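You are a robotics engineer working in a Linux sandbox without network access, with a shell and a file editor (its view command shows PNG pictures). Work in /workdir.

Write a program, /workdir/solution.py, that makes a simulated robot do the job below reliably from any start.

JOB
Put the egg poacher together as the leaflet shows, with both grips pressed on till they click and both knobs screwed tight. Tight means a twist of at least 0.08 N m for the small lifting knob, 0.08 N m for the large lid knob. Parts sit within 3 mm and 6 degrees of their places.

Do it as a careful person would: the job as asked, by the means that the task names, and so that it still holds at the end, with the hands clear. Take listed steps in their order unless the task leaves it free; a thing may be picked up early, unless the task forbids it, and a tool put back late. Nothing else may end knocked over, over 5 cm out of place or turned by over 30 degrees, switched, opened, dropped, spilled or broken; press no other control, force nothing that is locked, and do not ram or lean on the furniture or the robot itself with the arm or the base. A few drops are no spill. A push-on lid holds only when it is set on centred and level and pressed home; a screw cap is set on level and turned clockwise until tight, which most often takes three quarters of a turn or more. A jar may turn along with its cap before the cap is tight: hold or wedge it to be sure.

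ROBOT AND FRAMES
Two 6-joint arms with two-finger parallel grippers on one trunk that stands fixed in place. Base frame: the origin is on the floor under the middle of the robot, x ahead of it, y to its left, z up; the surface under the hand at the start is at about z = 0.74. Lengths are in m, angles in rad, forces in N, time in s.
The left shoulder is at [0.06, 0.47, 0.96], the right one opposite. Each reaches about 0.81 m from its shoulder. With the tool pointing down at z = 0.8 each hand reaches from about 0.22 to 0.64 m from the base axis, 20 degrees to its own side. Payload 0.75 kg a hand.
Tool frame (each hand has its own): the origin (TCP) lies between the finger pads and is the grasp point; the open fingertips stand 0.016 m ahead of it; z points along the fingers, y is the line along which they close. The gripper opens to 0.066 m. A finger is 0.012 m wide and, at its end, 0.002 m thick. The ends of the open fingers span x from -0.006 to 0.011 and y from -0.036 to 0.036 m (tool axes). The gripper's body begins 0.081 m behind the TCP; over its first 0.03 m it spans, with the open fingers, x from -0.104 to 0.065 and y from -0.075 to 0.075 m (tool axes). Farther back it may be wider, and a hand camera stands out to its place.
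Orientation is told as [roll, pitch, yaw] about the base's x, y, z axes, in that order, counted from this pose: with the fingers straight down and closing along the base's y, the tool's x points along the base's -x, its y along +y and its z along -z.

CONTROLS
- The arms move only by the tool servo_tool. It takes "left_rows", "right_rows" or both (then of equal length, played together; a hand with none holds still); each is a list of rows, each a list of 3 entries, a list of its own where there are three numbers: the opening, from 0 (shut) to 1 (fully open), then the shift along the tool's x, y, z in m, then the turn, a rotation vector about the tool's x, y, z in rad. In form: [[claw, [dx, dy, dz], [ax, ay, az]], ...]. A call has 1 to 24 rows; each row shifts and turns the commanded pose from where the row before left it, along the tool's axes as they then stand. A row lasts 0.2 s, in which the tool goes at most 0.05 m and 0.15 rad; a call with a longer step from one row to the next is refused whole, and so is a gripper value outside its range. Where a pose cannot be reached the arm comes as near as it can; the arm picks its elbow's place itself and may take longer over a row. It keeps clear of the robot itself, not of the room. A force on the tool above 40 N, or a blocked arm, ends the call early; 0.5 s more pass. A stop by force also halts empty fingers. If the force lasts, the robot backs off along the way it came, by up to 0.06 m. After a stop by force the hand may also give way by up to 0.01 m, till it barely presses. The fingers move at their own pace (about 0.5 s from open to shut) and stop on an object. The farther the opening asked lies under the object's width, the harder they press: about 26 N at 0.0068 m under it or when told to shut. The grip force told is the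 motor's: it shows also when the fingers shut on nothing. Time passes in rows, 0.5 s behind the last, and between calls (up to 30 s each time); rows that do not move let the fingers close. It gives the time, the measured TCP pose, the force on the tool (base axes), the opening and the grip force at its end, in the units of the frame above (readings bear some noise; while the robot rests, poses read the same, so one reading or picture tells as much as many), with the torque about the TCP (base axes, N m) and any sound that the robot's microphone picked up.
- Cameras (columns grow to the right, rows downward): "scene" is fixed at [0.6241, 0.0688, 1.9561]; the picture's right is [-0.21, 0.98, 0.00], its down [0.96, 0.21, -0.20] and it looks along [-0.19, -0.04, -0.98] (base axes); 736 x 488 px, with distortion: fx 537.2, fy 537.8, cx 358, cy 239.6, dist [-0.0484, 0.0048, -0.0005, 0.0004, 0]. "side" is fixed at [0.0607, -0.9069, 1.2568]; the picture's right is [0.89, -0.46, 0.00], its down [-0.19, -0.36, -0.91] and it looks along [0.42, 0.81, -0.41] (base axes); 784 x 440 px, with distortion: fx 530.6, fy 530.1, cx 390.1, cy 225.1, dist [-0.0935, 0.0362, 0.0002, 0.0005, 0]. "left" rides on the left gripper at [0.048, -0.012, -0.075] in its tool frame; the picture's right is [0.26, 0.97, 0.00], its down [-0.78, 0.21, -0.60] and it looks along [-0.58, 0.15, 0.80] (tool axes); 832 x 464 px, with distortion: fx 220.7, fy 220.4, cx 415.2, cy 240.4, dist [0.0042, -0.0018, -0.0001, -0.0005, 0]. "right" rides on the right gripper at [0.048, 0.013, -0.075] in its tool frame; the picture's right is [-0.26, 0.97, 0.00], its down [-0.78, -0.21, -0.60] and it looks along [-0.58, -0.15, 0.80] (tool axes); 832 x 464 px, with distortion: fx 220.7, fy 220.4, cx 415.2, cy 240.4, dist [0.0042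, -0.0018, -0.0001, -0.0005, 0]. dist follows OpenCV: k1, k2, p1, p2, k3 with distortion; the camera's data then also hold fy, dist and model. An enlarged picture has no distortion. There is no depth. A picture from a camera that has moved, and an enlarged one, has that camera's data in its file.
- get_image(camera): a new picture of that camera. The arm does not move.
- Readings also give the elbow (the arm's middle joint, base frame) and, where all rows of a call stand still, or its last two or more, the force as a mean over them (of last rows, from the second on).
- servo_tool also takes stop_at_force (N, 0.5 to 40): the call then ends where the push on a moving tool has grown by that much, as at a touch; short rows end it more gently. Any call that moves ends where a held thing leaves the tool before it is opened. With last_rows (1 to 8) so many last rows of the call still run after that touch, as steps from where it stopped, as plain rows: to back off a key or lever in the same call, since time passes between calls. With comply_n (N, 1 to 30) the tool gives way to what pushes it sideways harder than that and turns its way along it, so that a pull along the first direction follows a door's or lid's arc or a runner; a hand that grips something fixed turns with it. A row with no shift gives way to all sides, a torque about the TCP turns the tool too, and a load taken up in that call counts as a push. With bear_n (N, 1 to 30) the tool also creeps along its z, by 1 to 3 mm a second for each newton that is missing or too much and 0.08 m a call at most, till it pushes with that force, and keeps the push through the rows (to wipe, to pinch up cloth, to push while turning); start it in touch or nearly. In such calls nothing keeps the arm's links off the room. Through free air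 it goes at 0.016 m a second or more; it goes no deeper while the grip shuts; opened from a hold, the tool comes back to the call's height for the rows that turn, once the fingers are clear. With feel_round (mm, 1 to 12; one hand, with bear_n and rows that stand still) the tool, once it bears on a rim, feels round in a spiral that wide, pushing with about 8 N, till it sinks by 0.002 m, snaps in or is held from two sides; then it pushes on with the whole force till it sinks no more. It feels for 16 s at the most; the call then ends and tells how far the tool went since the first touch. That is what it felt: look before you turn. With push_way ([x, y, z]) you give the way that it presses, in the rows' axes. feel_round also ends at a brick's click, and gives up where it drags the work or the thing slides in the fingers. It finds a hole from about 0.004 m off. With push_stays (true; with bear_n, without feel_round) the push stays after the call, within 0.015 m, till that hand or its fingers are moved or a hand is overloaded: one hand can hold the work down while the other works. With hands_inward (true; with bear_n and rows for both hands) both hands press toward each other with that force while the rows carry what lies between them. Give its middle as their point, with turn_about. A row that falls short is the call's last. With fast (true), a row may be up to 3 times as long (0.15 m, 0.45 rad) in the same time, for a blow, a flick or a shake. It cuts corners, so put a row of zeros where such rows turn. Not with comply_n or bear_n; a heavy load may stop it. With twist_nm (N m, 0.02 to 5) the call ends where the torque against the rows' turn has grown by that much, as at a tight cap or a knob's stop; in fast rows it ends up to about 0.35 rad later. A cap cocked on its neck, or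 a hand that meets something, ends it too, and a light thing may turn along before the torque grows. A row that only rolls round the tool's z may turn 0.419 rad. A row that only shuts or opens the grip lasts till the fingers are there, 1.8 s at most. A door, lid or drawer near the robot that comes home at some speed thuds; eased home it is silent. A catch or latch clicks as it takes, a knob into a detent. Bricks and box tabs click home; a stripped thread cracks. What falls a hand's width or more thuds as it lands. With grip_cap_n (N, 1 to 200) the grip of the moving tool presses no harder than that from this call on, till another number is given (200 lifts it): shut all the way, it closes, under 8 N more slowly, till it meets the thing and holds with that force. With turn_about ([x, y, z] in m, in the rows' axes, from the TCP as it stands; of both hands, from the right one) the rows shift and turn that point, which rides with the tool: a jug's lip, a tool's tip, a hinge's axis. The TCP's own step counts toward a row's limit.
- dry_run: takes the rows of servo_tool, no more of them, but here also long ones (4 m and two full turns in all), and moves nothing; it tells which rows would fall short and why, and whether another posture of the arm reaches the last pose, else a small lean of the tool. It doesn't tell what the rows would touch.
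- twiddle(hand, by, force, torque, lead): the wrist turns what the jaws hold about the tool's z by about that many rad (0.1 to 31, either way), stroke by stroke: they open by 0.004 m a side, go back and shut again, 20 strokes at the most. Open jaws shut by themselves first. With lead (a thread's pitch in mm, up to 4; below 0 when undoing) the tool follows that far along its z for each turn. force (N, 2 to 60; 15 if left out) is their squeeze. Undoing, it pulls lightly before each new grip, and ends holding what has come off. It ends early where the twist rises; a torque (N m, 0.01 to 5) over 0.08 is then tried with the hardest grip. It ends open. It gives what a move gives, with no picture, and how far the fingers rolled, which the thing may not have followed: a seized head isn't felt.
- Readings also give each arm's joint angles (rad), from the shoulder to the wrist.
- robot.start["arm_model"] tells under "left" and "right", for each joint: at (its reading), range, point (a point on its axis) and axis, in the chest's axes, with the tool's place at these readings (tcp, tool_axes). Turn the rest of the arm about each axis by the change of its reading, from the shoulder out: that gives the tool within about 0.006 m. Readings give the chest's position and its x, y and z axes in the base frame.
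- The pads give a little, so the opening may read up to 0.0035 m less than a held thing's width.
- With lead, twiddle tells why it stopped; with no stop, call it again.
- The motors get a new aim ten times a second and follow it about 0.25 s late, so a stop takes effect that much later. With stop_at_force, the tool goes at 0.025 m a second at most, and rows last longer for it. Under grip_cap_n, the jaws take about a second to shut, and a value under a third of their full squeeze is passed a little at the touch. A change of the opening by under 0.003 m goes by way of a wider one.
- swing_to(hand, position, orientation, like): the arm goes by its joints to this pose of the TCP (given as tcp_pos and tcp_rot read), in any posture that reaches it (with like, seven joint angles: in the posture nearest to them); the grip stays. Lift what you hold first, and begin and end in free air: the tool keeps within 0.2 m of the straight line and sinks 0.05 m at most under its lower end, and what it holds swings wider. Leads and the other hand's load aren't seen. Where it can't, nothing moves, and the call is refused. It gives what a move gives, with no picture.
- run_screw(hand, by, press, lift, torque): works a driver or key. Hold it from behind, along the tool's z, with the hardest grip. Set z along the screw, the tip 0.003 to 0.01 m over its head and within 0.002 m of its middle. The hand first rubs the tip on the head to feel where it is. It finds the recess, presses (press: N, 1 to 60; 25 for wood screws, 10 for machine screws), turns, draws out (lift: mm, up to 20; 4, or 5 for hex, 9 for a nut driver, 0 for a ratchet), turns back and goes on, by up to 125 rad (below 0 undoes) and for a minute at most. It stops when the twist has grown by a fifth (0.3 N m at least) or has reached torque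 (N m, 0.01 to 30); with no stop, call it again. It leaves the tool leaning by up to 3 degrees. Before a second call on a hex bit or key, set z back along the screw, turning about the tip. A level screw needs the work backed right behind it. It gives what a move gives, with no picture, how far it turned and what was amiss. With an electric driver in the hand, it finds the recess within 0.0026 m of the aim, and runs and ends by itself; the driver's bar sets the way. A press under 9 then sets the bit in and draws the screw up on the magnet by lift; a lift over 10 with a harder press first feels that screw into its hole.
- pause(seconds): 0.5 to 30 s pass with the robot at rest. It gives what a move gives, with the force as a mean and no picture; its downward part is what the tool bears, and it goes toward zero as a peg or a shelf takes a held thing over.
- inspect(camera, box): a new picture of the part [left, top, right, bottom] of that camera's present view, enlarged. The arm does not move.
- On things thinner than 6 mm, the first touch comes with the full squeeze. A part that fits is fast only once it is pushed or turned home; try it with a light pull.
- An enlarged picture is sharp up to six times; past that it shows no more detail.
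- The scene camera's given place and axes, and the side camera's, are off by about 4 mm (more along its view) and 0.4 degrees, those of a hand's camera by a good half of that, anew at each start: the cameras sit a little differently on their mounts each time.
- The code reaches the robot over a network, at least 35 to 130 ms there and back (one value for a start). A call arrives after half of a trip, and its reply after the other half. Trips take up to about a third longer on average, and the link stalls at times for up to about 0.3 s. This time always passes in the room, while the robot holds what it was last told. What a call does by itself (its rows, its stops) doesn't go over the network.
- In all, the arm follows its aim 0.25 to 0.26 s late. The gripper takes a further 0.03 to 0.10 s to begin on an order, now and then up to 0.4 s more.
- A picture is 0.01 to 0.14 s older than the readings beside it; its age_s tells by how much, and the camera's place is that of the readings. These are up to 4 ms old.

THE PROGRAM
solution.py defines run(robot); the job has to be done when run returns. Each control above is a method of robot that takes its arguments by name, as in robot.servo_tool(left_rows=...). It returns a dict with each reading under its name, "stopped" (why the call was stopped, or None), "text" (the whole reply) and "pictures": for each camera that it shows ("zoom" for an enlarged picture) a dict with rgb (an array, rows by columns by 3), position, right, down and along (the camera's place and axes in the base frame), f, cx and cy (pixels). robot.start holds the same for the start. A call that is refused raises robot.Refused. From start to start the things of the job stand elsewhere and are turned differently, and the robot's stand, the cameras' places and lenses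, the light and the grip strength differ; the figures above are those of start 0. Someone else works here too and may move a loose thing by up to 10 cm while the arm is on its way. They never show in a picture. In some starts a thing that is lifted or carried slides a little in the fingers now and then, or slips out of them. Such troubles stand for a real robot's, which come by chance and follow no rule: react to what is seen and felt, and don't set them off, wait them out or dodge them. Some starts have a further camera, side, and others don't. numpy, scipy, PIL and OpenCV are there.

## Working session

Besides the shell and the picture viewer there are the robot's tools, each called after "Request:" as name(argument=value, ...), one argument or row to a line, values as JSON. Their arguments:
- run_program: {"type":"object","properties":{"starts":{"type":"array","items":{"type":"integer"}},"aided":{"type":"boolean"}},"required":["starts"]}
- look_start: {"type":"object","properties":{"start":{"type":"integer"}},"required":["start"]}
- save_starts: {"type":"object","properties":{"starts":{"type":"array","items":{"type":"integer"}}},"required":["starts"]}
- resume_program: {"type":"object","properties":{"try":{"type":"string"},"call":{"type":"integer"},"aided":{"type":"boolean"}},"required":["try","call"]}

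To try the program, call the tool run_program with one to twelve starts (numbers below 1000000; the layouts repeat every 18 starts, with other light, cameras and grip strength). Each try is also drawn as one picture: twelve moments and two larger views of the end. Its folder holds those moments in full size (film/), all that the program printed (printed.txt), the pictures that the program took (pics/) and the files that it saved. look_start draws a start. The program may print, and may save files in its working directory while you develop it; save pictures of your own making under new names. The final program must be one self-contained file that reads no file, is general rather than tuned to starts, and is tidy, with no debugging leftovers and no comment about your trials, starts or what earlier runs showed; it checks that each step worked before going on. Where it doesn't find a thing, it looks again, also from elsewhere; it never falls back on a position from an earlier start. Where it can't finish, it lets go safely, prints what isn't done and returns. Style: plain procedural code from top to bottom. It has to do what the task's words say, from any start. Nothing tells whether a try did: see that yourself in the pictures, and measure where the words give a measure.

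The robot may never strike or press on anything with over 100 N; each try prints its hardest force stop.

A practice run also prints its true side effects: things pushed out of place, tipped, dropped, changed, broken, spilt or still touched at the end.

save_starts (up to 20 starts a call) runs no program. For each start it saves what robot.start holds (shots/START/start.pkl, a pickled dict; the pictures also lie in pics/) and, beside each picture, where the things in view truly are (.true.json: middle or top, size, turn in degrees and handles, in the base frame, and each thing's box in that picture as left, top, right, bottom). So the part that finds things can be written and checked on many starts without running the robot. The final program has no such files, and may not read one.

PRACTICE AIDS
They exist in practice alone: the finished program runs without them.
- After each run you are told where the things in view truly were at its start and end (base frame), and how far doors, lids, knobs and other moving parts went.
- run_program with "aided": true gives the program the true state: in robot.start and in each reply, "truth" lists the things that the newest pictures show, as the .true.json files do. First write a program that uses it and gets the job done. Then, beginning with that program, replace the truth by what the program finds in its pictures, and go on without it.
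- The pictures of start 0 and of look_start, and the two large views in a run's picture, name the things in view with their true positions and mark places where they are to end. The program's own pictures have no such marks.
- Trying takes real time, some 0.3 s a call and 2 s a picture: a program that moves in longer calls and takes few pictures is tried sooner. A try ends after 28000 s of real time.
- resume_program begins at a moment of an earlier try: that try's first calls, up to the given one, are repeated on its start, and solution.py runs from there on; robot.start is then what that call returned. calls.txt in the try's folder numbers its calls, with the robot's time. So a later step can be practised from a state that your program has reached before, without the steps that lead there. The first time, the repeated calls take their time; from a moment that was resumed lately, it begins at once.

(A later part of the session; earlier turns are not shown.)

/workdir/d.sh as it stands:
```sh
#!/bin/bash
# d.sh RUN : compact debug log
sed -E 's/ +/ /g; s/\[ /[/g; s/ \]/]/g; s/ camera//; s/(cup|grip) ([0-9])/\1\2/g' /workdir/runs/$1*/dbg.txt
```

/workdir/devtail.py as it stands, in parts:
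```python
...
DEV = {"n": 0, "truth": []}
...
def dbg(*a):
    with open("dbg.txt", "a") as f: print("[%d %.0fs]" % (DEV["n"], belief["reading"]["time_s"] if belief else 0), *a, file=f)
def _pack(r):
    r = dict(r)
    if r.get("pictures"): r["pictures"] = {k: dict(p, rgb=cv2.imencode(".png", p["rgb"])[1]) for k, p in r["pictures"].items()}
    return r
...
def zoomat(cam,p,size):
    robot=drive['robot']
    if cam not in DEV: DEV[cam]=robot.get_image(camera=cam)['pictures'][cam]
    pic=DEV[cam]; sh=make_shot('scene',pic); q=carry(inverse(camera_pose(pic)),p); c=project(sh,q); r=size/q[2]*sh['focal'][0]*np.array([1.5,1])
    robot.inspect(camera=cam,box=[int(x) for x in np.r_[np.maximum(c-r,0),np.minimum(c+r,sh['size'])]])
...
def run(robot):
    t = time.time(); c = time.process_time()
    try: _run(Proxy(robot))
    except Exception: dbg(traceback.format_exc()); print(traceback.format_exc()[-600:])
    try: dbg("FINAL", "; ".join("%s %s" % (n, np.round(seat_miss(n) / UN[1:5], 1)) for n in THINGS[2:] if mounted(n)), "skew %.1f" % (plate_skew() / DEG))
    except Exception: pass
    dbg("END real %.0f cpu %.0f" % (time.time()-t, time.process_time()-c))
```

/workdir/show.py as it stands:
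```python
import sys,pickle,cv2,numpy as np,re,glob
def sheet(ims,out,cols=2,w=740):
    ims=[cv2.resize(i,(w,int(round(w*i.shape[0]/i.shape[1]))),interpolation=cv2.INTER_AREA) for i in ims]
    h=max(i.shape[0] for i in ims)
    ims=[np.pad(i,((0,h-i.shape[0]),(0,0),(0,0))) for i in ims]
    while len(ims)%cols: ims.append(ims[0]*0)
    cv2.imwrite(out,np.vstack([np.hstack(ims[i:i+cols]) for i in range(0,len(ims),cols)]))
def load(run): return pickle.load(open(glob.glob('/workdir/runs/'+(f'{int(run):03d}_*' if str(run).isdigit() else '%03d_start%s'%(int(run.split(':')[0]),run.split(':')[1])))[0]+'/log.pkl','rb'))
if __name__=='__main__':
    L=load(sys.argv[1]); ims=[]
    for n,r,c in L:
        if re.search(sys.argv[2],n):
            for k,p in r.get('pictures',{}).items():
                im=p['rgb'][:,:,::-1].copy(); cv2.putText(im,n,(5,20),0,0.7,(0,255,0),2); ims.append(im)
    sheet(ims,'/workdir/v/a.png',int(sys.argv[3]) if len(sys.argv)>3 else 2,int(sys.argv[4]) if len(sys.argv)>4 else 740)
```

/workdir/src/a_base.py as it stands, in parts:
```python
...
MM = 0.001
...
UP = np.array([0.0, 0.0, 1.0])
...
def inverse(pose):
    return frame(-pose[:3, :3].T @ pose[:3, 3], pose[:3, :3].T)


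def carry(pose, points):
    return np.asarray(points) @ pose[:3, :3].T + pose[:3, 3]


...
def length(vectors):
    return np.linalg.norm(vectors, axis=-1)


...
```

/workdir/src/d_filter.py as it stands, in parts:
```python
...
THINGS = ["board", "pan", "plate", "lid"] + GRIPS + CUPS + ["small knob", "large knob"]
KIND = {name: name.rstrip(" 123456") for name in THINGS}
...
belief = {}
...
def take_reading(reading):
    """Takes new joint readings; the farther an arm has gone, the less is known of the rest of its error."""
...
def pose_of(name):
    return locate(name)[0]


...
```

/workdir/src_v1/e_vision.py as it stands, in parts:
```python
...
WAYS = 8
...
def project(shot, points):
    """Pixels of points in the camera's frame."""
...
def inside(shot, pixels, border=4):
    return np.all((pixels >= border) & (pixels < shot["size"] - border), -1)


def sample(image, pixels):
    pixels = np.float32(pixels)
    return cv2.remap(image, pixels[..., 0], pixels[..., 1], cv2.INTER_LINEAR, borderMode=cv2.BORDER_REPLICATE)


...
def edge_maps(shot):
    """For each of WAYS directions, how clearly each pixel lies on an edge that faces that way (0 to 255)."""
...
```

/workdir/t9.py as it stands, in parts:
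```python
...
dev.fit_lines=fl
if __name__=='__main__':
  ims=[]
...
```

Request:
run_program(
  starts=[4,6,9],
)

```text
start 4: the program ran to its end; ended at 360 s after 380 calls; force stops 0; side effects: none; picture: runs/013_start4/film.png
truly, at the start (base frame, m): poaching pan middle [0.473, 0.077, 0.784], turned -90.0 degrees; cup plate middle [0.475, 0.392, 0.764], turned -90.0 degrees; poaching cup middle [0.299, 0.392, 0.776], turned 90.0 degrees; poaching cup middle [0.299, 0.292, 0.776], turned 90.0 degrees; poaching cup middle [0.3, 0.192, 0.776], turned 90.0 degrees; poaching cup middle [0.3, -0.038, 0.776], turned -90.0 degrees; poaching cup middle [0.3, -0.138, 0.776], turned -90.0 degrees; poaching cup middle [0.3, -0.238, 0.776], turned -90.0 degrees; poacher lid middle [0.547, -0.298, 0.785], turned -91.0 degrees; pan grip middle [0.307, 0.522, 0.763], turned -60.0 degrees; pan grip middle [0.363, -0.402, 0.758], turned -165.0 degrees; small lifting knob middle [0.365, -0.151, 0.765], turned -115.0 degrees; large lid knob middle [0.298, 0.041, 0.766], turned -90.0 degrees; long beech board middle [0.428, 0.077, 0.746], turned -90.0 degrees
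truly, at the end (base frame, m): poaching pan middle [0.471, 0.077, 0.784], turned -90.0 degrees; cup plate middle [0.47, 0.077, 0.811], turned 176.0 degrees; poaching cup middle [0.299, 0.392, 0.776], turned 90.0 degrees; poaching cup middle [0.299, 0.292, 0.776], turned 90.0 degrees; poaching cup middle [0.3, 0.192, 0.776], turned 90.0 degrees; poaching cup middle [0.3, -0.038, 0.776], turned -90.0 degrees; poaching cup middle [0.3, -0.138, 0.776], turned -90.0 degrees; poaching cup middle [0.3, -0.238, 0.776], turned -90.0 degrees; poacher lid middle [0.547, -0.298, 0.785], turned -91.0 degrees; pan grip middle [0.471, 0.227, 0.814], turned 90.0 degrees; pan grip middle [0.472, -0.073, 0.814], turned -90.0 degrees; small lifting knob middle [0.365, -0.151, 0.765], turned -115.0 degrees; large lid knob middle [0.298, 0.041, 0.766], turned -90.0 degrees; long beech board middle [0.428, 0.077, 0.746], turned -90.0 degrees
Trying again: the plate does not lie flat in the pan.
Trying again: cannot see the plate.
Trying again: cannot see the plate.
Trying again: cannot see the plate.
Trying again: cannot see the plate.
Trying again: cannot see the plate.
Trying again: cannot see the plate.
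Stopped: cannot see the plate. Not done: laying in the cup plate, screwing on the lifting knob, setting in the cups, putting on the lid, screwing on the lid knob, centring the lid.

start 6: the program ran to its end; ended at 195 s after 135 calls; force stops 0; side effects: none; picture: runs/013_start6/film.png
truly, at the start (base frame, m): poaching pan middle [0.515, 0.025, 0.784], turned -90.0 degrees; cup plate middle [0.55, 0.379, 0.764], turned 155.0 degrees; poaching cup middle [0.319, 0.347, 0.776], turned 101.0 degrees; poaching cup middle [0.327, 0.245, 0.776], turned -21.0 degrees; poaching cup middle [0.342, 0.14, 0.776], turned 90.0 degrees; poaching cup middle [0.342, -0.09, 0.776], turned -90.0 degrees; poaching cup middle [0.342, -0.19, 0.776], turned -90.0 degrees; poaching cup middle [0.312, -0.307, 0.776], turned 56.0 degrees; poacher lid middle [0.515, -0.293, 0.787], turned -90.0 degrees; pan grip middle [0.274, 0.466, 0.753], turned -69.0 degrees; pan grip middle [0.336, -0.412, 0.763], turned 14.0 degrees; small lifting knob middle [0.34, 0.061, 0.765], turned -90.0 degrees; large lid knob middle [0.34, -0.011, 0.766], turned -90.0 degrees; long beech board middle [0.47, 0.025, 0.746], turned -90.0 degrees
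truly, at the end (base frame, m): poaching pan middle [0.514, 0.025, 0.784], turned -90.0 degrees; cup plate middle [0.514, 0.025, 0.811], turned 166.0 degrees; poaching cup middle [0.319, 0.347, 0.776], turned 101.0 degrees; poaching cup middle [0.327, 0.245, 0.776], turned -21.0 degrees; poaching cup middle [0.342, 0.14, 0.776], turned 90.0 degrees; poaching cup middle [0.342, -0.09, 0.776], turned -90.0 degrees; poaching cup middle [0.342, -0.19, 0.776], turned -90.0 degrees; poaching cup middle [0.312, -0.307, 0.776], turned 56.0 degrees; poacher lid middle [0.515, -0.293, 0.787], turned -90.0 degrees; pan grip middle [0.514, 0.175, 0.814], turned -90.0 degrees; pan grip middle [0.515, -0.125, 0.814], turned 90.0 degrees; small lifting knob middle [0.34, 0.061, 0.765], turned -90.0 degrees; large lid knob middle [0.34, -0.011, 0.766], turned -90.0 degrees
Stopped: dev stop. Not done: screwing on the lifting knob, setting in the cups, putting on the lid, screwing on the lid knob, centring the lid.

start 9: the program ran to its end; ended at 188 s after 129 calls; force stops 0; side effects: none; picture: runs/013_start9/film.png
truly, at the start (base frame, m): poaching pan middle [0.51, 0.019, 0.784], turned -90.0 degrees; cup plate middle [0.539, 0.341, 0.764], turned -18.0 degrees; poaching cup middle [0.321, 0.34, 0.776], turned -19.0 degrees; poaching cup middle [0.339, 0.235, 0.776], turned 90.0 degrees; poaching cup middle [0.338, 0.135, 0.776], turned 90.0 degrees; poaching cup middle [0.337, -0.095, 0.776], turned -90.0 degrees; poaching cup middle [0.319, -0.194, 0.776], turned -1.0 degrees; poaching cup middle [0.335, -0.295, 0.776], turned -90.0 degrees; poacher lid middle [0.552, -0.375, 0.786], turned 159.0 degrees; pan grip middle [0.309, 0.502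, 0.753], turned 105.0 degrees; pan grip middle [0.309, -0.407, 0.763], turned -169.0 degrees; small lifting knob middle [0.301, 0.066, 0.765], turned -82.0 degrees; large lid knob middle [0.335, -0.016, 0.766], turned -90.0 degrees; long beech board middle [0.465, 0.02, 0.746], turned -90.0 degrees
truly, at the end (base frame, m): poaching pan middle [0.51, 0.02, 0.784], turned -90.0 degrees; cup plate middle [0.509, 0.021, 0.811], turned -75.0 degrees; poaching cup middle [0.321, 0.34, 0.776], turned -19.0 degrees; poaching cup middle [0.339, 0.235, 0.776], turned 90.0 degrees; poaching cup middle [0.338, 0.135, 0.776], turned 90.0 degrees; poaching cup middle [0.337, -0.095, 0.776], turned -90.0 degrees; poaching cup middle [0.319, -0.193, 0.776], turned -1.0 degrees; poaching cup middle [0.335, -0.295, 0.776], turned -90.0 degrees; poacher lid middle [0.552, -0.375, 0.786], turned 159.0 degrees; pan grip middle [0.509, 0.17, 0.814], turned 90.0 degrees; pan grip middle [0.51, -0.13, 0.814], turned -90.0 degrees; small lifting knob middle [0.301, 0.066, 0.765], turned -82.0 degrees; large lid knob middle [0.335, -0.016, 0.766], turned -90.0 degrees
Stopped: dev stop. Not done: screwing on the lifting knob, setting in the cups, putting on the lid, screwing on the lid knob, centring the lid.
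```

```bash
cd /workdir && ./d.sh 013_start6 | cut -c1-230
```

```text
[0 0s] STEP get_bearings
[0 0s] CHECKPOINT get_bearings call 0
[3 6s] find board 0.79 (array([469., 27., 740.]), 0, 1)
[4 6s] find pan 0.90 (array([515., 28., 752.]), -90, 0)
[5 6s] find plate 0.90 (array([547., 379., 751.]), -24, 0)
[6 6s] find lid 0.98 (array([516., -288., 752.]), 0, 0)
[7 6s] find grip1 0.99 (array([341., -409., 750.]), 15, 2)
[8 6s] find grip2 0.97 (array([284., 462., 752.]), -10, 91)
[9 6s] find cup1 0.99 (array([318., 346., 752.]), 101, 0)
[10 6s] find cup2 0.98 (array([344., -186., 752.]), -90, 0)
[11 6s] find cup3 0.92 (array([316., -303., 751.]), 55, 0)
[12 6s] find cup4 0.98 (array([327., 246., 752.]), -20, 0)
[13 6s] find cup5 1.00 (array([344., -87., 752.]), -90, 0)
[14 6s] find cup6 0.98 (array([342., 142., 752.]), 90, 0)
[15 6s] find small knob 0.99 (array([341., 63., 752.]), 0, 1)
[16 6s] find large knob 0.94 (array([341., -9., 752.]), 0, 0)
[18 18s] obs left pan 0.82 d[3.4 -0.4 -0. -0. -0. 0.1]; plate 0.95 d[4.2 2.1 0.7 -0.4 0.3 -0.1]; grip2 0.69 d[2.1 3.7 -0.1 0.1 0.6 0.3]; cup1 0.97 d[2.3 2.4 0. 0. -0. 0.5]; cup4 0.86 d[2.3 1.6 0. -0. 0. 1.7]; cup6 0.81 d[2.6 0.8 -
[20 20s] obs left plate 0.92 d[1.7 -1.3 1.2 -0. -0.1 -0.1]; grip2 0.96 d[2.6 -1.4 0.3 -0.6 0.2 -0.2]; cup1 0.97 d[2.4 -0.7 -0. -0. 0. -0.4]; cup4 0.93 d[2.2 -0.6 -0. 0. -0. 0.9]; left 0.98 d[0.3 0.4 -1. 0.1 -0.3 -0.3]
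[22 26s] obs left pan 0.86; plate 1.00; cup1 1.00; cup4 0.91 d[-0.1 0.5 -0. -0. 0. -2.3]; cup6 0.93; small knob 0.76; large knob 0.70 d[-0.4 0.9 0.1 -0. -0. -0.]; left 0.96
[25 32s] obs right lid 0.89 d[-2.6 -2.8 -0.7 0.1 0.3 -0.2]; grip1 0.94 d[-3.7 -1.7 1.2 -0.3 2.1 -0.1]; cup2 0.89 d[-2.6 -1.6 -0. -0. 0. -0.2]; cup3 0.92 d[-2.9 -1.3 -0.2 0.8 0. -0.3]; cup5 0.97 d[-2.3 -1.4 0. 0. -0. -0.3]; large k
[27 35s] obs right lid 0.85 d[-0.7 -1. 0.6 -0.1 -0.1 -0.]; grip1 1.00 d[-1.3 0.1 2.3 0.7 -0.3 -0.2]; cup2 0.97; cup3 0.99 d[-0.8 -1. 0.9 -1. -0.2 0.8]; right 0.98
[29 40s] obs right pan 0.79; lid 0.86; cup2 0.91; cup3 0.94; cup5 0.90; small knob 0.70; large knob 0.78; right 0.96
[30 44s] STEP fit_grip grip1
[30 44s] CHECKPOINT fit_gripgrip1 call 30
[30 44s] VIEW grip1 right cost 0.2 [0.28 -0.44 0.84]
[32 46s] obs right lid 0.79; grip1 0.97; right 0.96
[33 46s] VIEW grip1 right cost 0.2 [0.44 -0.44 0.84]
[35 52s] obs right lid 0.99; grip1 0.98; right 0.98
[36 52s] FACES [([-1.0, -0.2, 0.0], 0.28), ([0.0, 0.0, 1.0], 0.05), ([1.0, 0.3, -0.0], 0.5), ([0.0, 0.0, 1.0], 0.05)]
[36 52s] PLAN grip1 right cost 0.3 pitch -15
[39 60s] obs right lid 0.96; grip1 1.00; cup2 0.83; cup3 0.91; right 0.96
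[41 62s] obs right lid 0.84; grip1 1.00; cup3 0.86; right 0.98
[45 66s] obs right lid 0.88; grip1 0.99; cup3 0.83; right 0.95
[45 66s] inhand [0.65 -0.07 -0.37 0.64 0.01 -0.11] 0.0249
[47 70s] obs right pan 0.71; lid 0.93; grip1 0.99; cup5 0.96; right 0.87
[49 71s] obs right pan 0.64; lid 0.95; grip1 0.98; cup5 0.88; right 0.83
[50 72s] z16 d [-0.3 0.6 16.7 0.3 -0. 0.] F [2.1, 0.3, 1.9] [-0.08, 0.04, -0.01] w 0.0249
[54 76s] z7 d [-0.6 0.1 6.1 0. -0. -0.3] F [6.1, 5.0, -2.1] [0.0, 0.02, -0.05] w 0.0249
[55 76s] >> servo_tool None ['heard: snap']
[55 78s] push5 d [-0.9 -0.5 0.7 -0.1 -0.1 0.] F [-2.4, -2.8, 6.6] [0.17, -0.13, -0.07] w 0.0249
[58 80s] obs right pan 0.70; lid 0.96; grip1 0.98 d[-0. 0.1 -0.1 1.3 0.4 -0.1]; cup2 0.86; cup5 0.94; right 0.94
[58 80s] MISS grip1 [0.22 0.5 1.29 0.09] heard: snap
[58 80s] STEP fit_grip grip2
[58 80s] CHECKPOINT fit_gripgrip2 call 58
[58 80s] VIEW grip2 left cost 0.5 [0.22 0.47 0.83]
[61 88s] obs left grip2 0.94; cup1 0.81; left 0.93
[62 88s] VIEW grip2 left cost 0.2 [0.38 0.49 0.83]
[64 94s] obs left plate 0.92; grip2 0.97; left 0.96 d[0.9 0.3 -0.4 -0.1 0.1 0.]
[65 94s] FACES [([0.0, 0.0, 1.0], 0.09), ([-1.0, 0.2, 0.0], 0.15), ([-0.0, 0.0, 1.0], 0.1), ([1.0, -0.2, 0.0], 0.99)]
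[65 94s] REST grip2 left cost 0.5 [392.25 384.95 761.9] 90.0
[67 98s] obs left grip2 0.99; left 0.95
[69 100s] obs left grip2 0.95; left 0.94
[73 103s] obs left grip2 1.00; left 0.89
[73 103s] inhand [-0.13 -0.01 -0.16 0.33 0.14 -0.1] 0.021
[75 109s] obs left plate 1.00; grip2 0.96; cup1 0.67; cup4 0.76; cup6 0.73; left 0.82
[77 110s] obs left plate 0.99; grip2 0.93; cup1 0.79; cup4 0.75; cup6 0.69; left 0.88
[78 112s] z10 d [-0.1 -0.2 10.8 0.1 -0.3 -0.] F [-3.1, -1.4, 2.0] [-0.06, 0.08, 0.03] w 0.021
[79 113s] push0 d [-0.2 0.1 -0.1 -0.2 0. 0.2] F [-3.8, -0.4, 1.5] [-0.05, 0.05, -0.04] w 0.021
[81 116s] VIEW grip2 left cost 0.1 [0.39 0.33 0.84]
[83 122s] obs left plate 0.95 d[0.5 -2.2 0.2 0.1 -0.1 -0.1]; grip2 0.94 d[0.5 5.9 -0.1 -0. -0. -0.4]; cup1 0.95 d[0.4 -1.8 0. -0. 0. 0.]; cup4 1.00 d[0.3 -1.9 0. 0. 0. -0.]; left 0.96 d[0.3 -1.9 0. 0. -0.1 -0.]
[84 122s] VIEW grip2 left cost 0.3 [0.4 0.45 0.84]
[87 130s] obs left plate 0.90; grip2 0.99; cup1 0.93; cup4 0.84; left 0.98
[88 130s] FACES [([-0.0, -1.0, 0.0], 0.63), ([-0.0, 0.0, 1.0], 0.16), ([0.0, 1.0, -0.0], 0.34), ([-0.0, 0.0, 1.0], 0.04)]
[88 130s] PLAN grip2 left cost 0.1 pitch -15
[90 136s] obs left plate 0.89; grip2 1.00; cup1 0.92; cup4 0.89; left 0.98
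[92 137s] obs left plate 0.89; grip2 1.00; cup1 0.98; cup4 0.97; left 0.91
[96 141s] obs left plate 0.88; grip2 0.97; cup1 1.00; cup4 0.98; left 0.83
[96 141s] inhand [-0.06 -0.16 -0.31 0.79 -0.67 -0.24] 0.0254
[99 149s] obs left pan 0.72; plate 0.94; grip2 0.97; cup6 0.92; left 0.75
[101 150s] obs left pan 0.60; plate 0.88; grip2 0.98; cup6 0.94; left 0.70
[104 154s] z16 d [0.2 -0.7 16.2 0.1 -0.2 -0.4] F [5.1, -4.3, -2.0] [0.02, 0.02, 0.01] w 0.0254
[109 158s] z7 d [-0.6 0.5 5.9 0.1 -0.3 -0.] F [2.3, -1.9, -1.3] [0.04, 0.07, -0.01] w 0.0254
[110 158s] >> servo_tool None ['heard: snap']
[110 159s] push5 d [-0.8 0.4 0.3 0.3 -0.1 0.] F [-1.0, 1.4, 7.4] [0.01, 0.19, 0.03] w 0.0254
[113 163s] obs left pan 0.77; plate 0.91; grip2 0.96 d[-0.4 0.2 -0.9 2. 1.8 -0.1]; cup4 1.00; cup6 0.93; left 0.90
[113 163s] MISS grip2 [1.2 -0.6 2.9 0.05] heard: snap
[113 163s] STEP fit_cover plate
[113 163s] CHECKPOINT fit_coverplate call 113
[113 163s] PLAN plate left cost 1.0 pitch 30
[116 170s] obs left plate 0.93; left 0.99
[118 172s] obs left plate 0.94; left 0.98
[124 178s] obs left plate 0.96; grip2 1.00; left 0.97
[124 178s] inhand [0.38 0.01 -0.34 0.11 -0.53 -0.11] 0.0183
[126 182s] obs left pan 0.74; plate 0.89; grip1 0.75 d[1. 0. 0.2 0.1 0. 0.3]; cup2 0.94; left 0.96
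[128 183s] obs left pan 0.72; plate 0.91; grip1 0.86; cup2 0.89; left 0.92
[129 184s] z20 d [0.8 0.1 20.4 -0.1 -0.3 -0.1] F [0.4, -1.0, -0.4] [0.07, 0.08, -0.05] w 0.0183
[130 186s] z8 d [0.1 0.7 8.7 -0. 0. 0.3] F [1.2, 0.1, -0.1] [0.1, 0.06, -0.01] w 0.0183
[131 187s] push3 d [-0.9 0.8 0.4 0.2 0.3 0.1] F [-3.2, 2.5, 6.0] [0.09, 0.02, 0.02] w 0.0183
[134 191s] obs left pan 0.78; plate 0.90 d[0.7 -1.5 -0.4 -0.2 -0.4 0.7]; grip2 0.83 d[-0.2 -0.4 0.3 -1.6 -0.7 0.2]; cup2 0.95; left 0.95
[134 191s] MISS plate [0.65 -0.13 0.06 0.77] 
[134 191s] STEP fit_knob small knob
[134 191s] CHECKPOINT fit_knobsmallknob call 134
[135 195s] FINAL plate [0.7 -0.1 0.1 0.8]; grip1 [0.1 0.7 1.4 0.2]; grip2 [0.4 -0.5 0.9 0.] skew 15.8
[135 195s] END real 211 cpu 20
```

```bash
cd /workdir && ./d.sh 013_start4 | sed -n '/STEP fit_cover/,$p' | cut -c1-260 | head -40
```

```text
[90 135s] STEP fit_cover plate
[90 135s] CHECKPOINT fit_coverplate call 90
[90 135s] PLAN plate left cost 0.6 pitch 20
[93 145s] obs left plate 0.87; left 0.98
[93 145s] match plate 0.88 [0. 0. 0.02 -0.04 0.03 -0.]
[95 148s] obs left plate 0.88; left 0.99
[99 151s] obs left plate 0.93; left 0.97
[99 151s] inhand [0.21 0.13 0.63 -0.15 -0.05 -0.09] 0.0182
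[101 156s] obs left pan 0.86 d[-3.7 -0.5 1.3 1.1 -0.5 -1.1]; plate 0.92; grip1 1.00 d[-1.2 -1.5 4.1 1. -1. -1.]; small knob 0.79; left 0.98
[103 158s] obs left pan 0.79 d[0.2 -3.2 1.7 0.9 0.1 -4.6]; plate 0.91; grip1 0.25 d[12.2 -4.7 3.9 0.9 0.2 -4.6]; grip2 0.00 d[-11.8 -3.1 -0.6 0.9 0.1 -4.6]; cup5 0.81; cup6 0.92; small knob 0.82; left 0.97
[106 162s] z20 d [0.2 -0.4 18.4 -0.1 -1. -0.1] F [4.8, -3.4, -3.8] [0.02, 0.0, -0.06] w 0.0182
[112 168s] z8 d [1.6 4.4 4.6 0.3 -0.1 0.1] F [7.2, -4.3, -5.0] [0.05, -0.01, -0.05] w 0.0181
[113 169s] push3 d [0.6 4.6 -2.3 0.7 0.2 0.2] F [-0.2, 2.7, 1.0] [0.0, -0.11, -0.02] w 0.0181
[116 172s] obs left pan 0.30; plate 0.83 d[0.1 -0.1 -0.7 -0.7 -0.1 1.6]; grip1 0.00; cup5 0.79; cup6 0.89; small knob 0.78; left 0.90
[116 172s] MISS plate [4.6 -2.95 0.15 1.84] 
[116 172s] MISHAP the plate does not lie flat in the pan
[133 181s] find pan 0.78 (array([471., 77., 752.]), -90, 1)
[138 181s] find plate 0.60 None
[147 193s] find plate 0.60 None
[156 202s] find plate 0.60 None
[156 202s] MISHAP cannot see the plate
[175 208s] find plate 0.60 None
[184 218s] find plate 0.60 None
[193 227s] find plate 0.60 None
[193 227s] MISHAP cannot see the plate
[212 232s] find plate 0.60 None
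[221 243s] find plate 0.60 None
[230 252s] find plate 0.60 None
[230 252s] MISHAP cannot see the plate
[249 257s] find plate 0.60 None
[258 268s] find plate 0.60 None
[267 277s] find plate 0.60 None
[267 277s] MISHAP cannot see the plate
[286 283s] find plate 0.60 None
[295 294s] find plate 0.60 None
[304 302s] find plate 0.60 None
[304 302s] MISHAP cannot see the plate
[323 308s] find plate 0.60 None
[332 319s] find plate 0.60 None
[341 327s] find plate 0.60 None
```

```bash
cd /workdir && cat pics.py dev.py && python3 pics.py 013_start4 ov '101|103|116' 1 1100
```

```text
import sys,glob,cv2,re
from show import sheet
fs=sorted(f for f in glob.glob('/workdir/runs/%s*/%s/*.*g'%(sys.argv[1],sys.argv[2])) if re.search(sys.argv[3],f.split('/')[-1]))
ims=[]
for f in fs:
    im=cv2.imread(f); cv2.putText(im,f.split('/')[-1][:-4],(5,22),0,0.8,(0,255,0),2); ims.append(im)
print(len(fs)); sheet(ims,'/workdir/v/a.png',int(sys.argv[4]),int(sys.argv[5]))
import glob,os
os.environ['OMP_NUM_THREADS']='1'; os.environ['OPENBLAS_NUM_THREADS']='1'
for _f in sorted(glob.glob('/workdir/src/*.py')): exec(compile(open(_f).read(),_f,'exec'))
from show import sheet,load
import pickle,time,sys
np.set_printoptions(precision=2,suppress=True,linewidth=200)
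TK={'poaching pan':'pan','cup plate':'plate','poaching cup':'cup','poacher lid':'lid','pan grip':'grip','small lifting knob':'small knob','large lid knob':'large knob','long beech board':'board'}
def named(truth):
    out={}
    for t in truth:
        n=[n for n in THINGS if KIND[n]==TK[t['name']] and n not in out][0]; out[n]=t
    return out
def overlay(shot,lines=None,k=2,gamma=0.7,label=''):
    lines=lines or shot.get('lines',{})
    im=cv2.resize(np.uint8(255*(shot['image'][:,:,::-1]/255).clip(0,1)**gamma),None,fx=k,fy=k,interpolation=cv2.INTER_CUBIC)
    for n,l in lines.items():
        for p,w in zip(l['pixels'],l.get('on edge',np.ones(len(l['pixels'])))):
            cv2.circle(im,tuple(np.int32(((p+0.5)*k-0.5)*16)),20,(0,255,0) if w>0.25 else (255,0,255),-1,cv2.LINE_AA,4)
    cv2.putText(im,label,(5,30),0,1,(0,255,255),2)
    return im
def records(path):
    f=open(glob.glob('/workdir/runs/'+path+'*')[0]+'/rec.pkl','rb'); out=[]
    while True:
        try: out.append(pickle.load(f))
        except Exception: return out
def unpack(p): return dict(p,rgb=cv2.imdecode(p['rgb'],1))
UN=np.repeat([MM,DEG],3)
def truth_init(truth):
    for n,t in named(truth).items():
        R = turn_z((t['yaw']+90*('board' in t['name']))*DEG) @ turn([0, np.pi/2*(t['tilt'] == 90), 0]); loose = 0 < t['tilt'] < 80
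        T = frame(np.array(t['centre']) - R @ UP*t['size'][2]/2, R)
        if t['tilt'] == 0: T[2, 3] = t['foot_top_z'][0]
        believe(n, T, [1*MM+loose*4*MM]*2+[(3 if loose else 0.3)*MM]+[(5 if loose else 0.1)*DEG]*2+[1*DEG])
import json
def shot_start(s):
    S=pickle.load(open(f'/workdir/shots/{s}/start.pkl','rb')); t=json.load(open(glob.glob(f'/workdir/shots/{s}/pics/*scene*.true.json')[0]))
    return S,t['things']

def dbg(*a): pass
3
```

View /workdir/v/a.png

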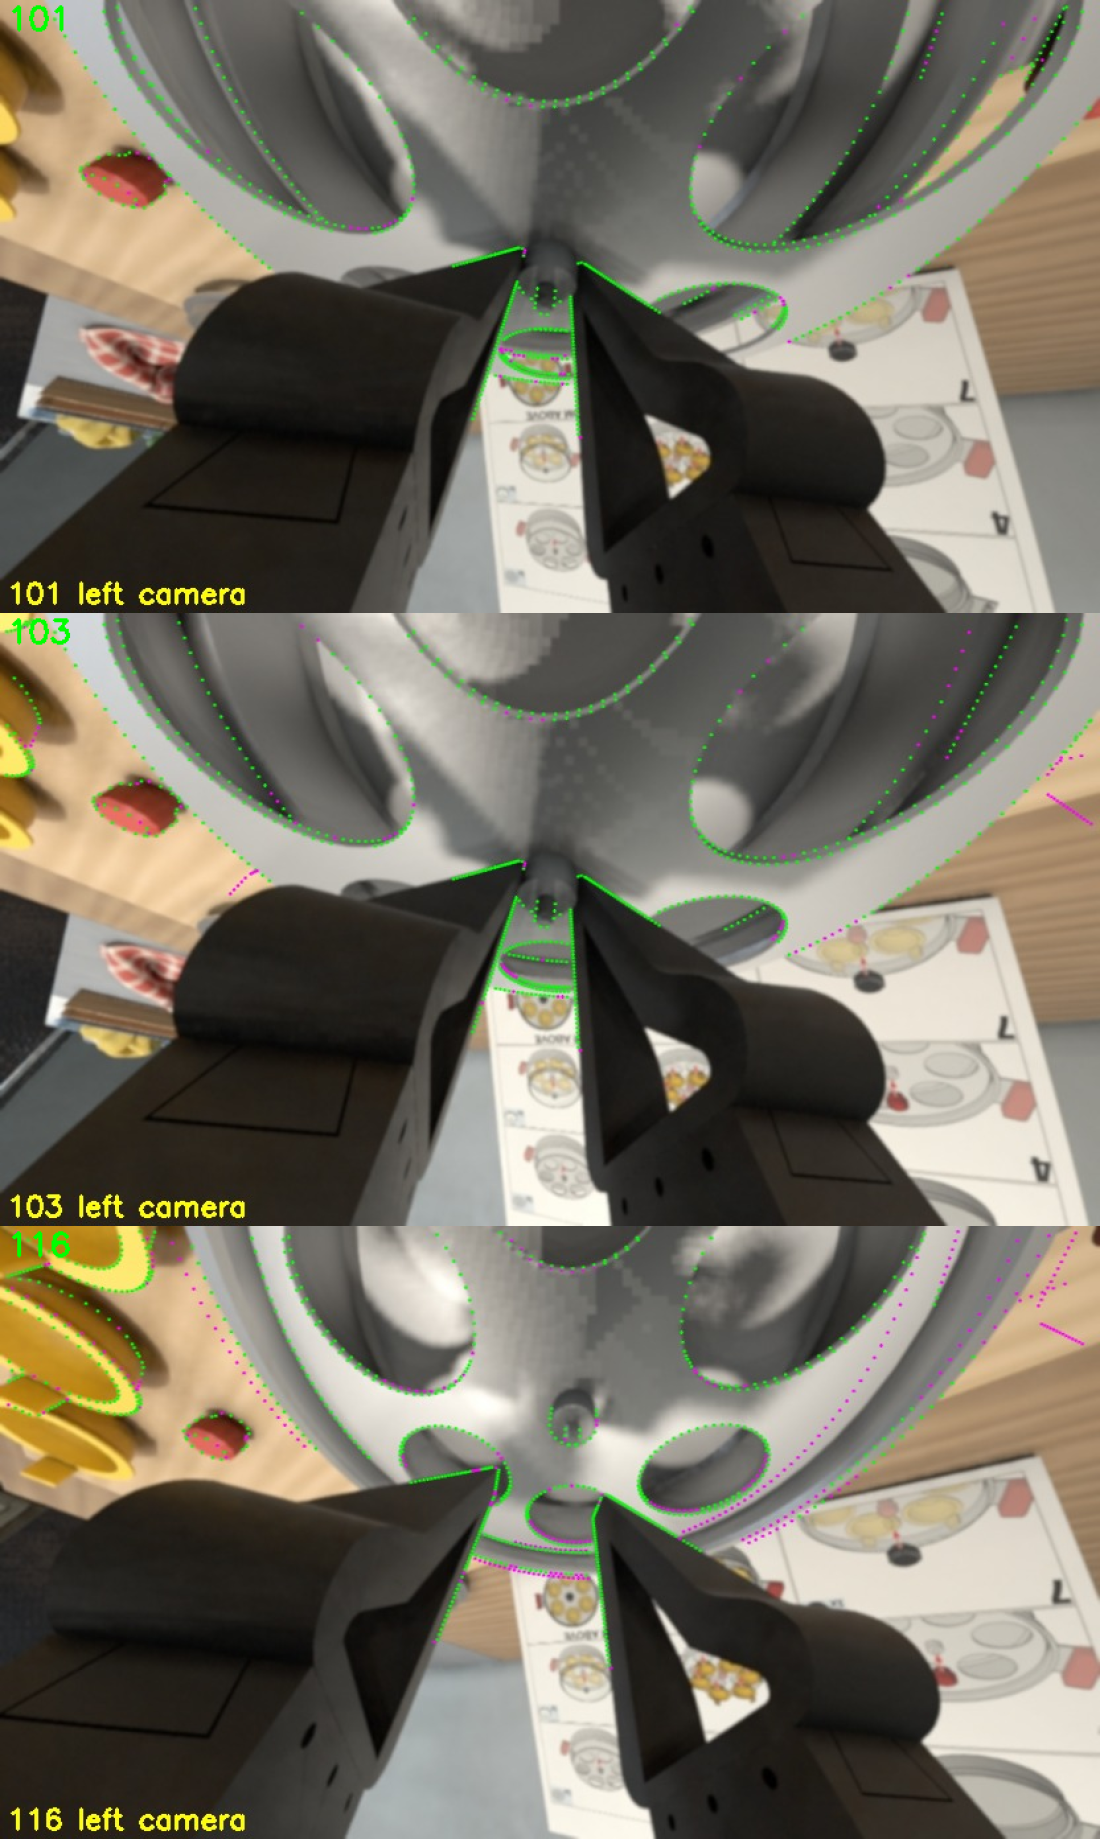

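```bash
cd /workdir && cat > replay.py <<'EOF'
"""replay.py RUN [hook.py]: runs the current src on the recorded replies of a run; log in /tmp/rp/RUN/dbg.txt"""
import sys, os, glob, pickle, shutil
os.environ['OMP_NUM_THREADS']='1'; os.environ['OPENBLAS_NUM_THREADS']='1'
for _f in sorted(glob.glob('/workdir/src/*.py'))+['/workdir/devtail.py']: exec(compile(open(_f).read(),_f,'exec'))
def records(path):
    f=open(glob.glob('/workdir/runs/'+path+'*')[0]+'/rec.pkl','rb'); out=[]
    while True:
        try: out.append(pickle.load(f))
        except Exception: return out
def unpacked(r):
    return dict(r,pictures={k:dict(p,rgb=cv2.imdecode(p['rgb'],1)) for k,p in r['pictures'].items()}) if r.get('pictures') else r
class End(BaseException): pass
def key(kw):
    h=[k for k in kw if k.endswith('_rows')][0]; return h, kw[h][0][0]==0
class Replay:
    class Refused(Exception): pass
    def __init__(s,recs,last=10**9): s.recs=recs[:last+1]; s.i=0; s.start=s.last=unpacked(recs[0][2]); s.key=None; s.off=0
    def step(s):
        s.i+=1; DEV['n']=s.i+s.off
        if s.i>=len(s.recs): raise End
        n,kw,r=s.recs[s.i]
        if n=='servo_tool': s.last=r; s.key=key(kw)
        return unpacked(r)
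    def peek(s):
        if s.i+1>=len(s.recs): raise End
        return s.recs[s.i+1]
    def servo_tool(s,**kw):
        if key(kw)!=s.key:
            while s.peek()[0]=='servo_tool' and key(s.peek()[1])!=key(kw): take_reading(s.step())
        if s.peek()[0]=='servo_tool' and key(s.peek()[1])==key(kw): return s.step()
        return s.last
    def get_image(s,camera):
        while not(s.peek()[0]=='get_image' and s.peek()[1]['camera']==camera):
            n=s.peek()[0]; r=s.step()
            if n=='servo_tool': take_reading(r)
        return s.step()
    def inspect(s,camera,box):
        j=s.i+1; best=None
        for k in list(range(s.i+1,min(s.i+30,len(s.recs))))+list(range(s.i,0,-1))[:30]:
            if s.recs[k][0]=='inspect' and all(s.recs[m][0]=='inspect' for m in range(min(k,s.i+1),max(k,s.i)+1)):
                d=np.abs(np.array(s.recs[k][1]['box'])-box).sum()
                if best is None or d<best[0]: best=d,k
        if best is None: raise End
        if best[1]>s.i: s.i=best[1]; DEV['n']=s.i+s.off
        return unpacked(s.recs[best[1]][2])
Proxy=lambda r:r
def replay(name,last=10**9):
    d='/tmp/rp/'+name; shutil.rmtree(d,ignore_errors=True); os.makedirs(d); os.chdir(d); DEV['n']=0
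    try: run(Replay(records(name),last))
    except End: pass
if __name__=='__main__':
    if len(sys.argv)>2 and sys.argv[2].endswith('.py'): exec(open('/workdir/'+sys.argv[2]).read())
    else: replay(sys.argv[1],*map(int,sys.argv[2:]))
EOF
cat > h1.py <<'EOF'
import collections
ST=collections.defaultdict(list)
_ob=observe
def observe(shot,names):
    f=_ob(shot,names)
    for n,l in shot.get('lines',{}).items():
        if n in THINGS and f[n]>0.55:
            for p,o,ol in zip(l['points'],l['on edge'],l['outline']):
                if abs(l['ways'][0][2])<2: ST[KIND[n],round(float(np.hypot(*p[:2])/MM),1) ,round(float(p[2]/MM),1),bool(ol)].append(o)
    return f
for r,last in (('013_start6',999),('013_start9',999),('013_start4',100)): replay(r,last)
for k in sorted(ST):
    if len(ST[k])>150: print(k,len(ST[k]),'%.2f'%np.mean(ST[k]))
EOF
sed -i 's#/workdir/runs/$1\*/dbg.txt#${2:-/workdir/runs}/$1*/dbg.txt#' d.sh; time python3 replay.py x h1.py; ./d.sh 013_start6 /tmp/rp | tail -3 | cut -c1-200
```

```text
('cup', 23.3, 6.0, True) 312 0.88
('cup', 27.4, 29.1, False) 1342 0.96
('cup', 27.4, 29.1, True) 709 0.95
('cup', 34.9, 27.3, True) 1354 0.85
('cup', 34.9, 29.1, False) 1337 0.93
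('cup', 34.9, 29.1, True) 1395 0.97
('lid', 112.7, 21.3, False) 1001 0.88
('lid', 112.7, 21.3, True) 954 0.94
('lid', 113.0, 0.0, True) 1154 0.59
('lid', 115.7, 21.1, False) 944 0.93
('lid', 115.7, 21.1, True) 1035 0.76
('lid', 123.9, 9.2, True) 897 0.95
('lid', 123.9, 9.6, False) 897 0.92
('lid', 123.9, 9.6, True) 601 0.95
('pan', 109.6, 48.5, False) 1221 0.37
('pan', 109.6, 48.5, True) 492 0.42
('pan', 112.6, 6.0, True) 319 0.80
('pan', 118.8, 64.0, False) 1295 0.83
('pan', 118.8, 64.0, True) 506 0.90
('pan', 119.8, 45.0, True) 289 0.61
('pan', 124.0, 63.7, True) 598 0.97
('pan', 124.0, 64.0, False) 597 0.97
('pan', 124.0, 64.0, True) 1243 0.90
('plate', 115.3, 0.0, True) 732 0.76
('plate', 115.3, 2.9, False) 724 0.99
('plate', 115.3, 2.9, True) 1606 0.97
[134 191s] STEP fit_knob small knob
[134 191s] CHECKPOINT fit_knobsmallknob call 134
[134 191s] PLAN small knob left cost 0.5 pitch 30
real	0m51.257s
user	0m50.883s
sys	0m0.290s
```

```bash
cd /workdir && python3 pics.py 013_start6 ov '058|113' 1 1200
```

```text
2
```

View /workdir/v/a.png

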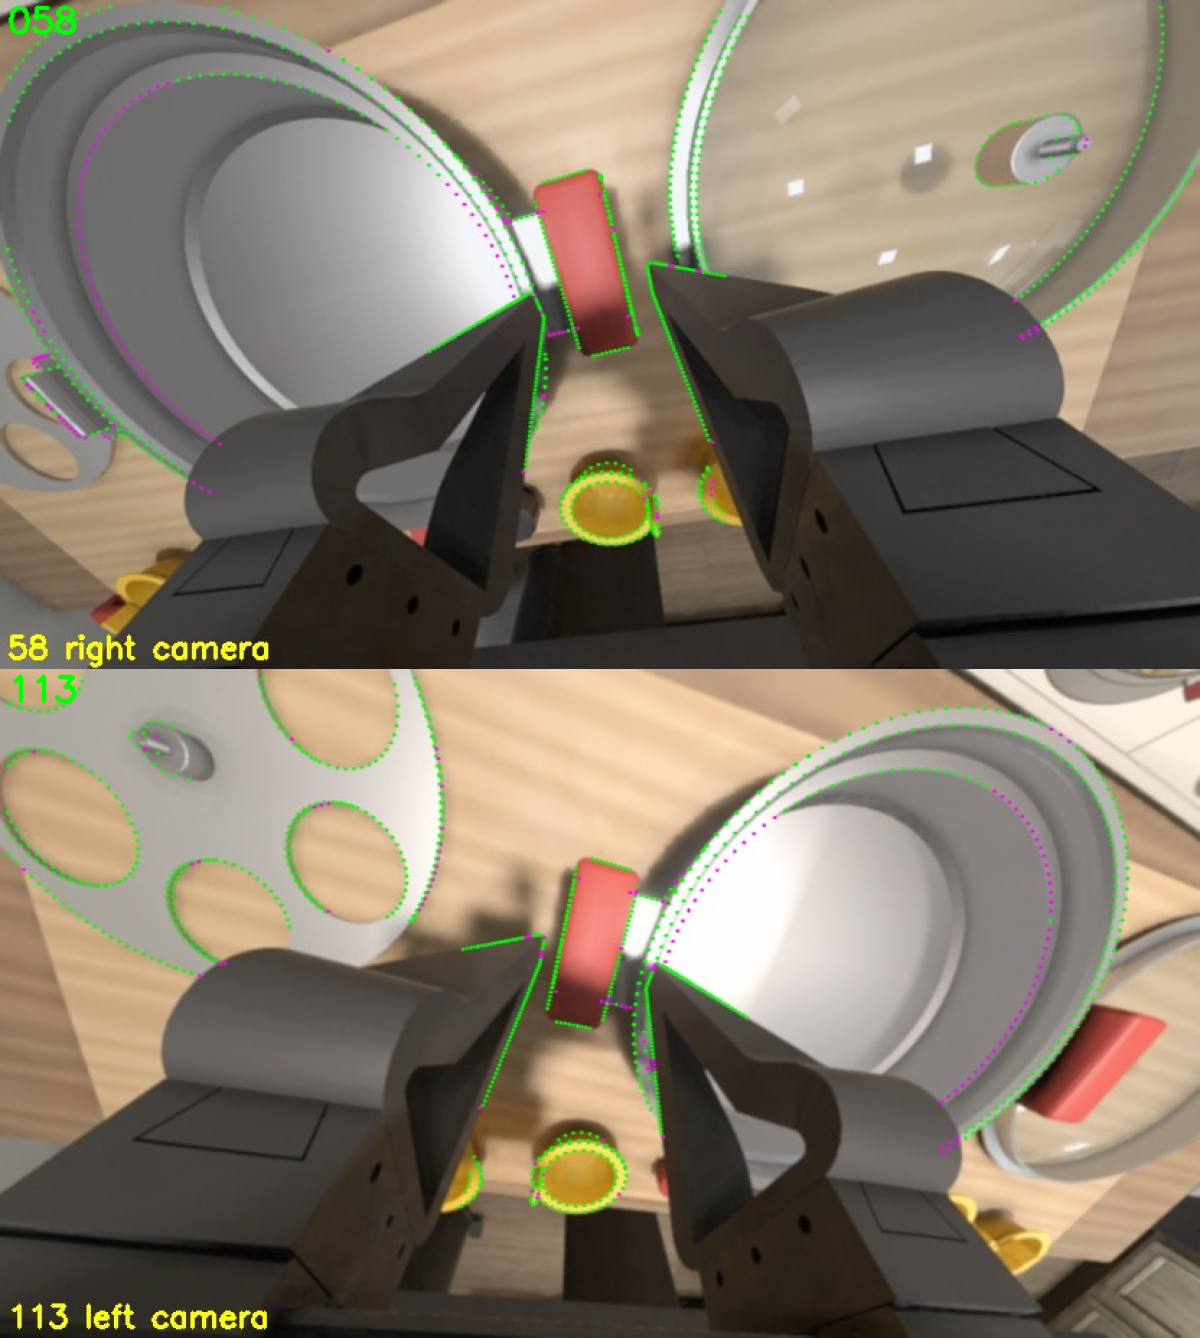

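```bash
cd /workdir && cat > h2.py <<'EOF'
rs=np.arange(100,127,0.25); zs=np.arange(-2,68,0.5)
ACC={n:np.zeros((2,len(zs),len(rs))) for n in ('pan','lid')}
_ob=observe
def observe(shot,names):
    f=_ob(shot,names)
    for n in ACC:
        if f.get(n,0)>0.6 and shot['lines'][n]['share']>0.3 and belief['holder']['plate'] is None:
            view=inverse(pose_of(shot['camera']))@pose_of(n); eye=inverse(view)[:3,3]
            if length(eye)>0.33: continue
            E=np.array(edge_maps(shot),np.float32)
            for a in np.arange(0,2*np.pi,0.1):
                o=np.array([np.cos(a),np.sin(a),0]); t=np.array([-o[1],o[0],0])
                P=(rs[None,:,None]*o+zs[:,None,None]*UP)*MM
                px=project(shot,carry(view,P)); al=project(shot,carry(view,P+MM*t))-px
                w=np.rint(np.arctan2(-al[...,0],al[...,1])*WAYS/np.pi).astype(int)%WAYS
                v=np.choose(w,[sample(e,px) for e in E]); ok=inside(shot,px)
                ACC[n][0]+=v*ok; ACC[n][1]+=ok
    return f
for r,last in (('013_start6',116),('013_start9',110),('013_start4',92)): replay(r,last)
ims=[]
for n,A in ACC.items():
    m=A[0]/A[1]; im=cv2.applyColorMap(np.uint8(255*m/m.max()),cv2.COLORMAP_JET)[::-1]; ims.append(cv2.resize(im,None,fx=3,fy=6))
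    d=cv2.dilate(m,np.ones((5,7)))
    print(n,[(rs[j],zs[i],int(m[i,j])) for i,j in zip(*np.nonzero((m==d)&(m>45)))])
cv2.imwrite('/workdir/v/a.png',np.hstack(ims))
EOF
time python3 replay.py x h2.py | sed 's/np.float64//g'
```

```text
pan [((114.0), (-2.0), 78), ((125.75), (-2.0), 64), ((106.0), (4.0), 126), ((110.0), (8.0), 106), ((100.0), (8.5), 69), ((105.75), (11.5), 100), ((108.25), (12.0), 89), ((102.0), (14.0), 90), ((116.75), (30.0), 45), ((119.0), (31.0), 47), ((122.25), (35.0), 47), ((118.75), (37.0), 53), ((119.0), (38.5), 53), ((117.5), (46.5), 121), ((110.0), (47.0), 67), ((123.0), (49.0), 59), ((110.5), (50.5), 65), ((115.25), (52.5), 71), ((122.75), (58.5), 87), ((116.75), (61.0), 103), ((123.75), (61.5), 92), ((113.0), (63.0), 55), ((111.0), (64.0), 51), ((119.0), (64.0), 121), ((124.0), (64.0), 128), ((109.75), (64.5), 50), ((106.5), (66.0), 46), ((118.25), (66.5), 103), ((112.0), (67.5), 52)]
lid [((120.0), (-2.0), 55), ((113.0), (0.5), 81), ((125.25), (0.5), 64), ((111.0), (2.0), 79), ((126.0), (3.5), 66), ((113.0), (6.5), 60), ((124.0), (9.5), 92), ((116.75), (12.0), 69), ((112.75), (21.0), 110), ((115.5), (21.0), 106)]
real	0m48.123s
user	0m47.632s
sys	0m0.307s
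```

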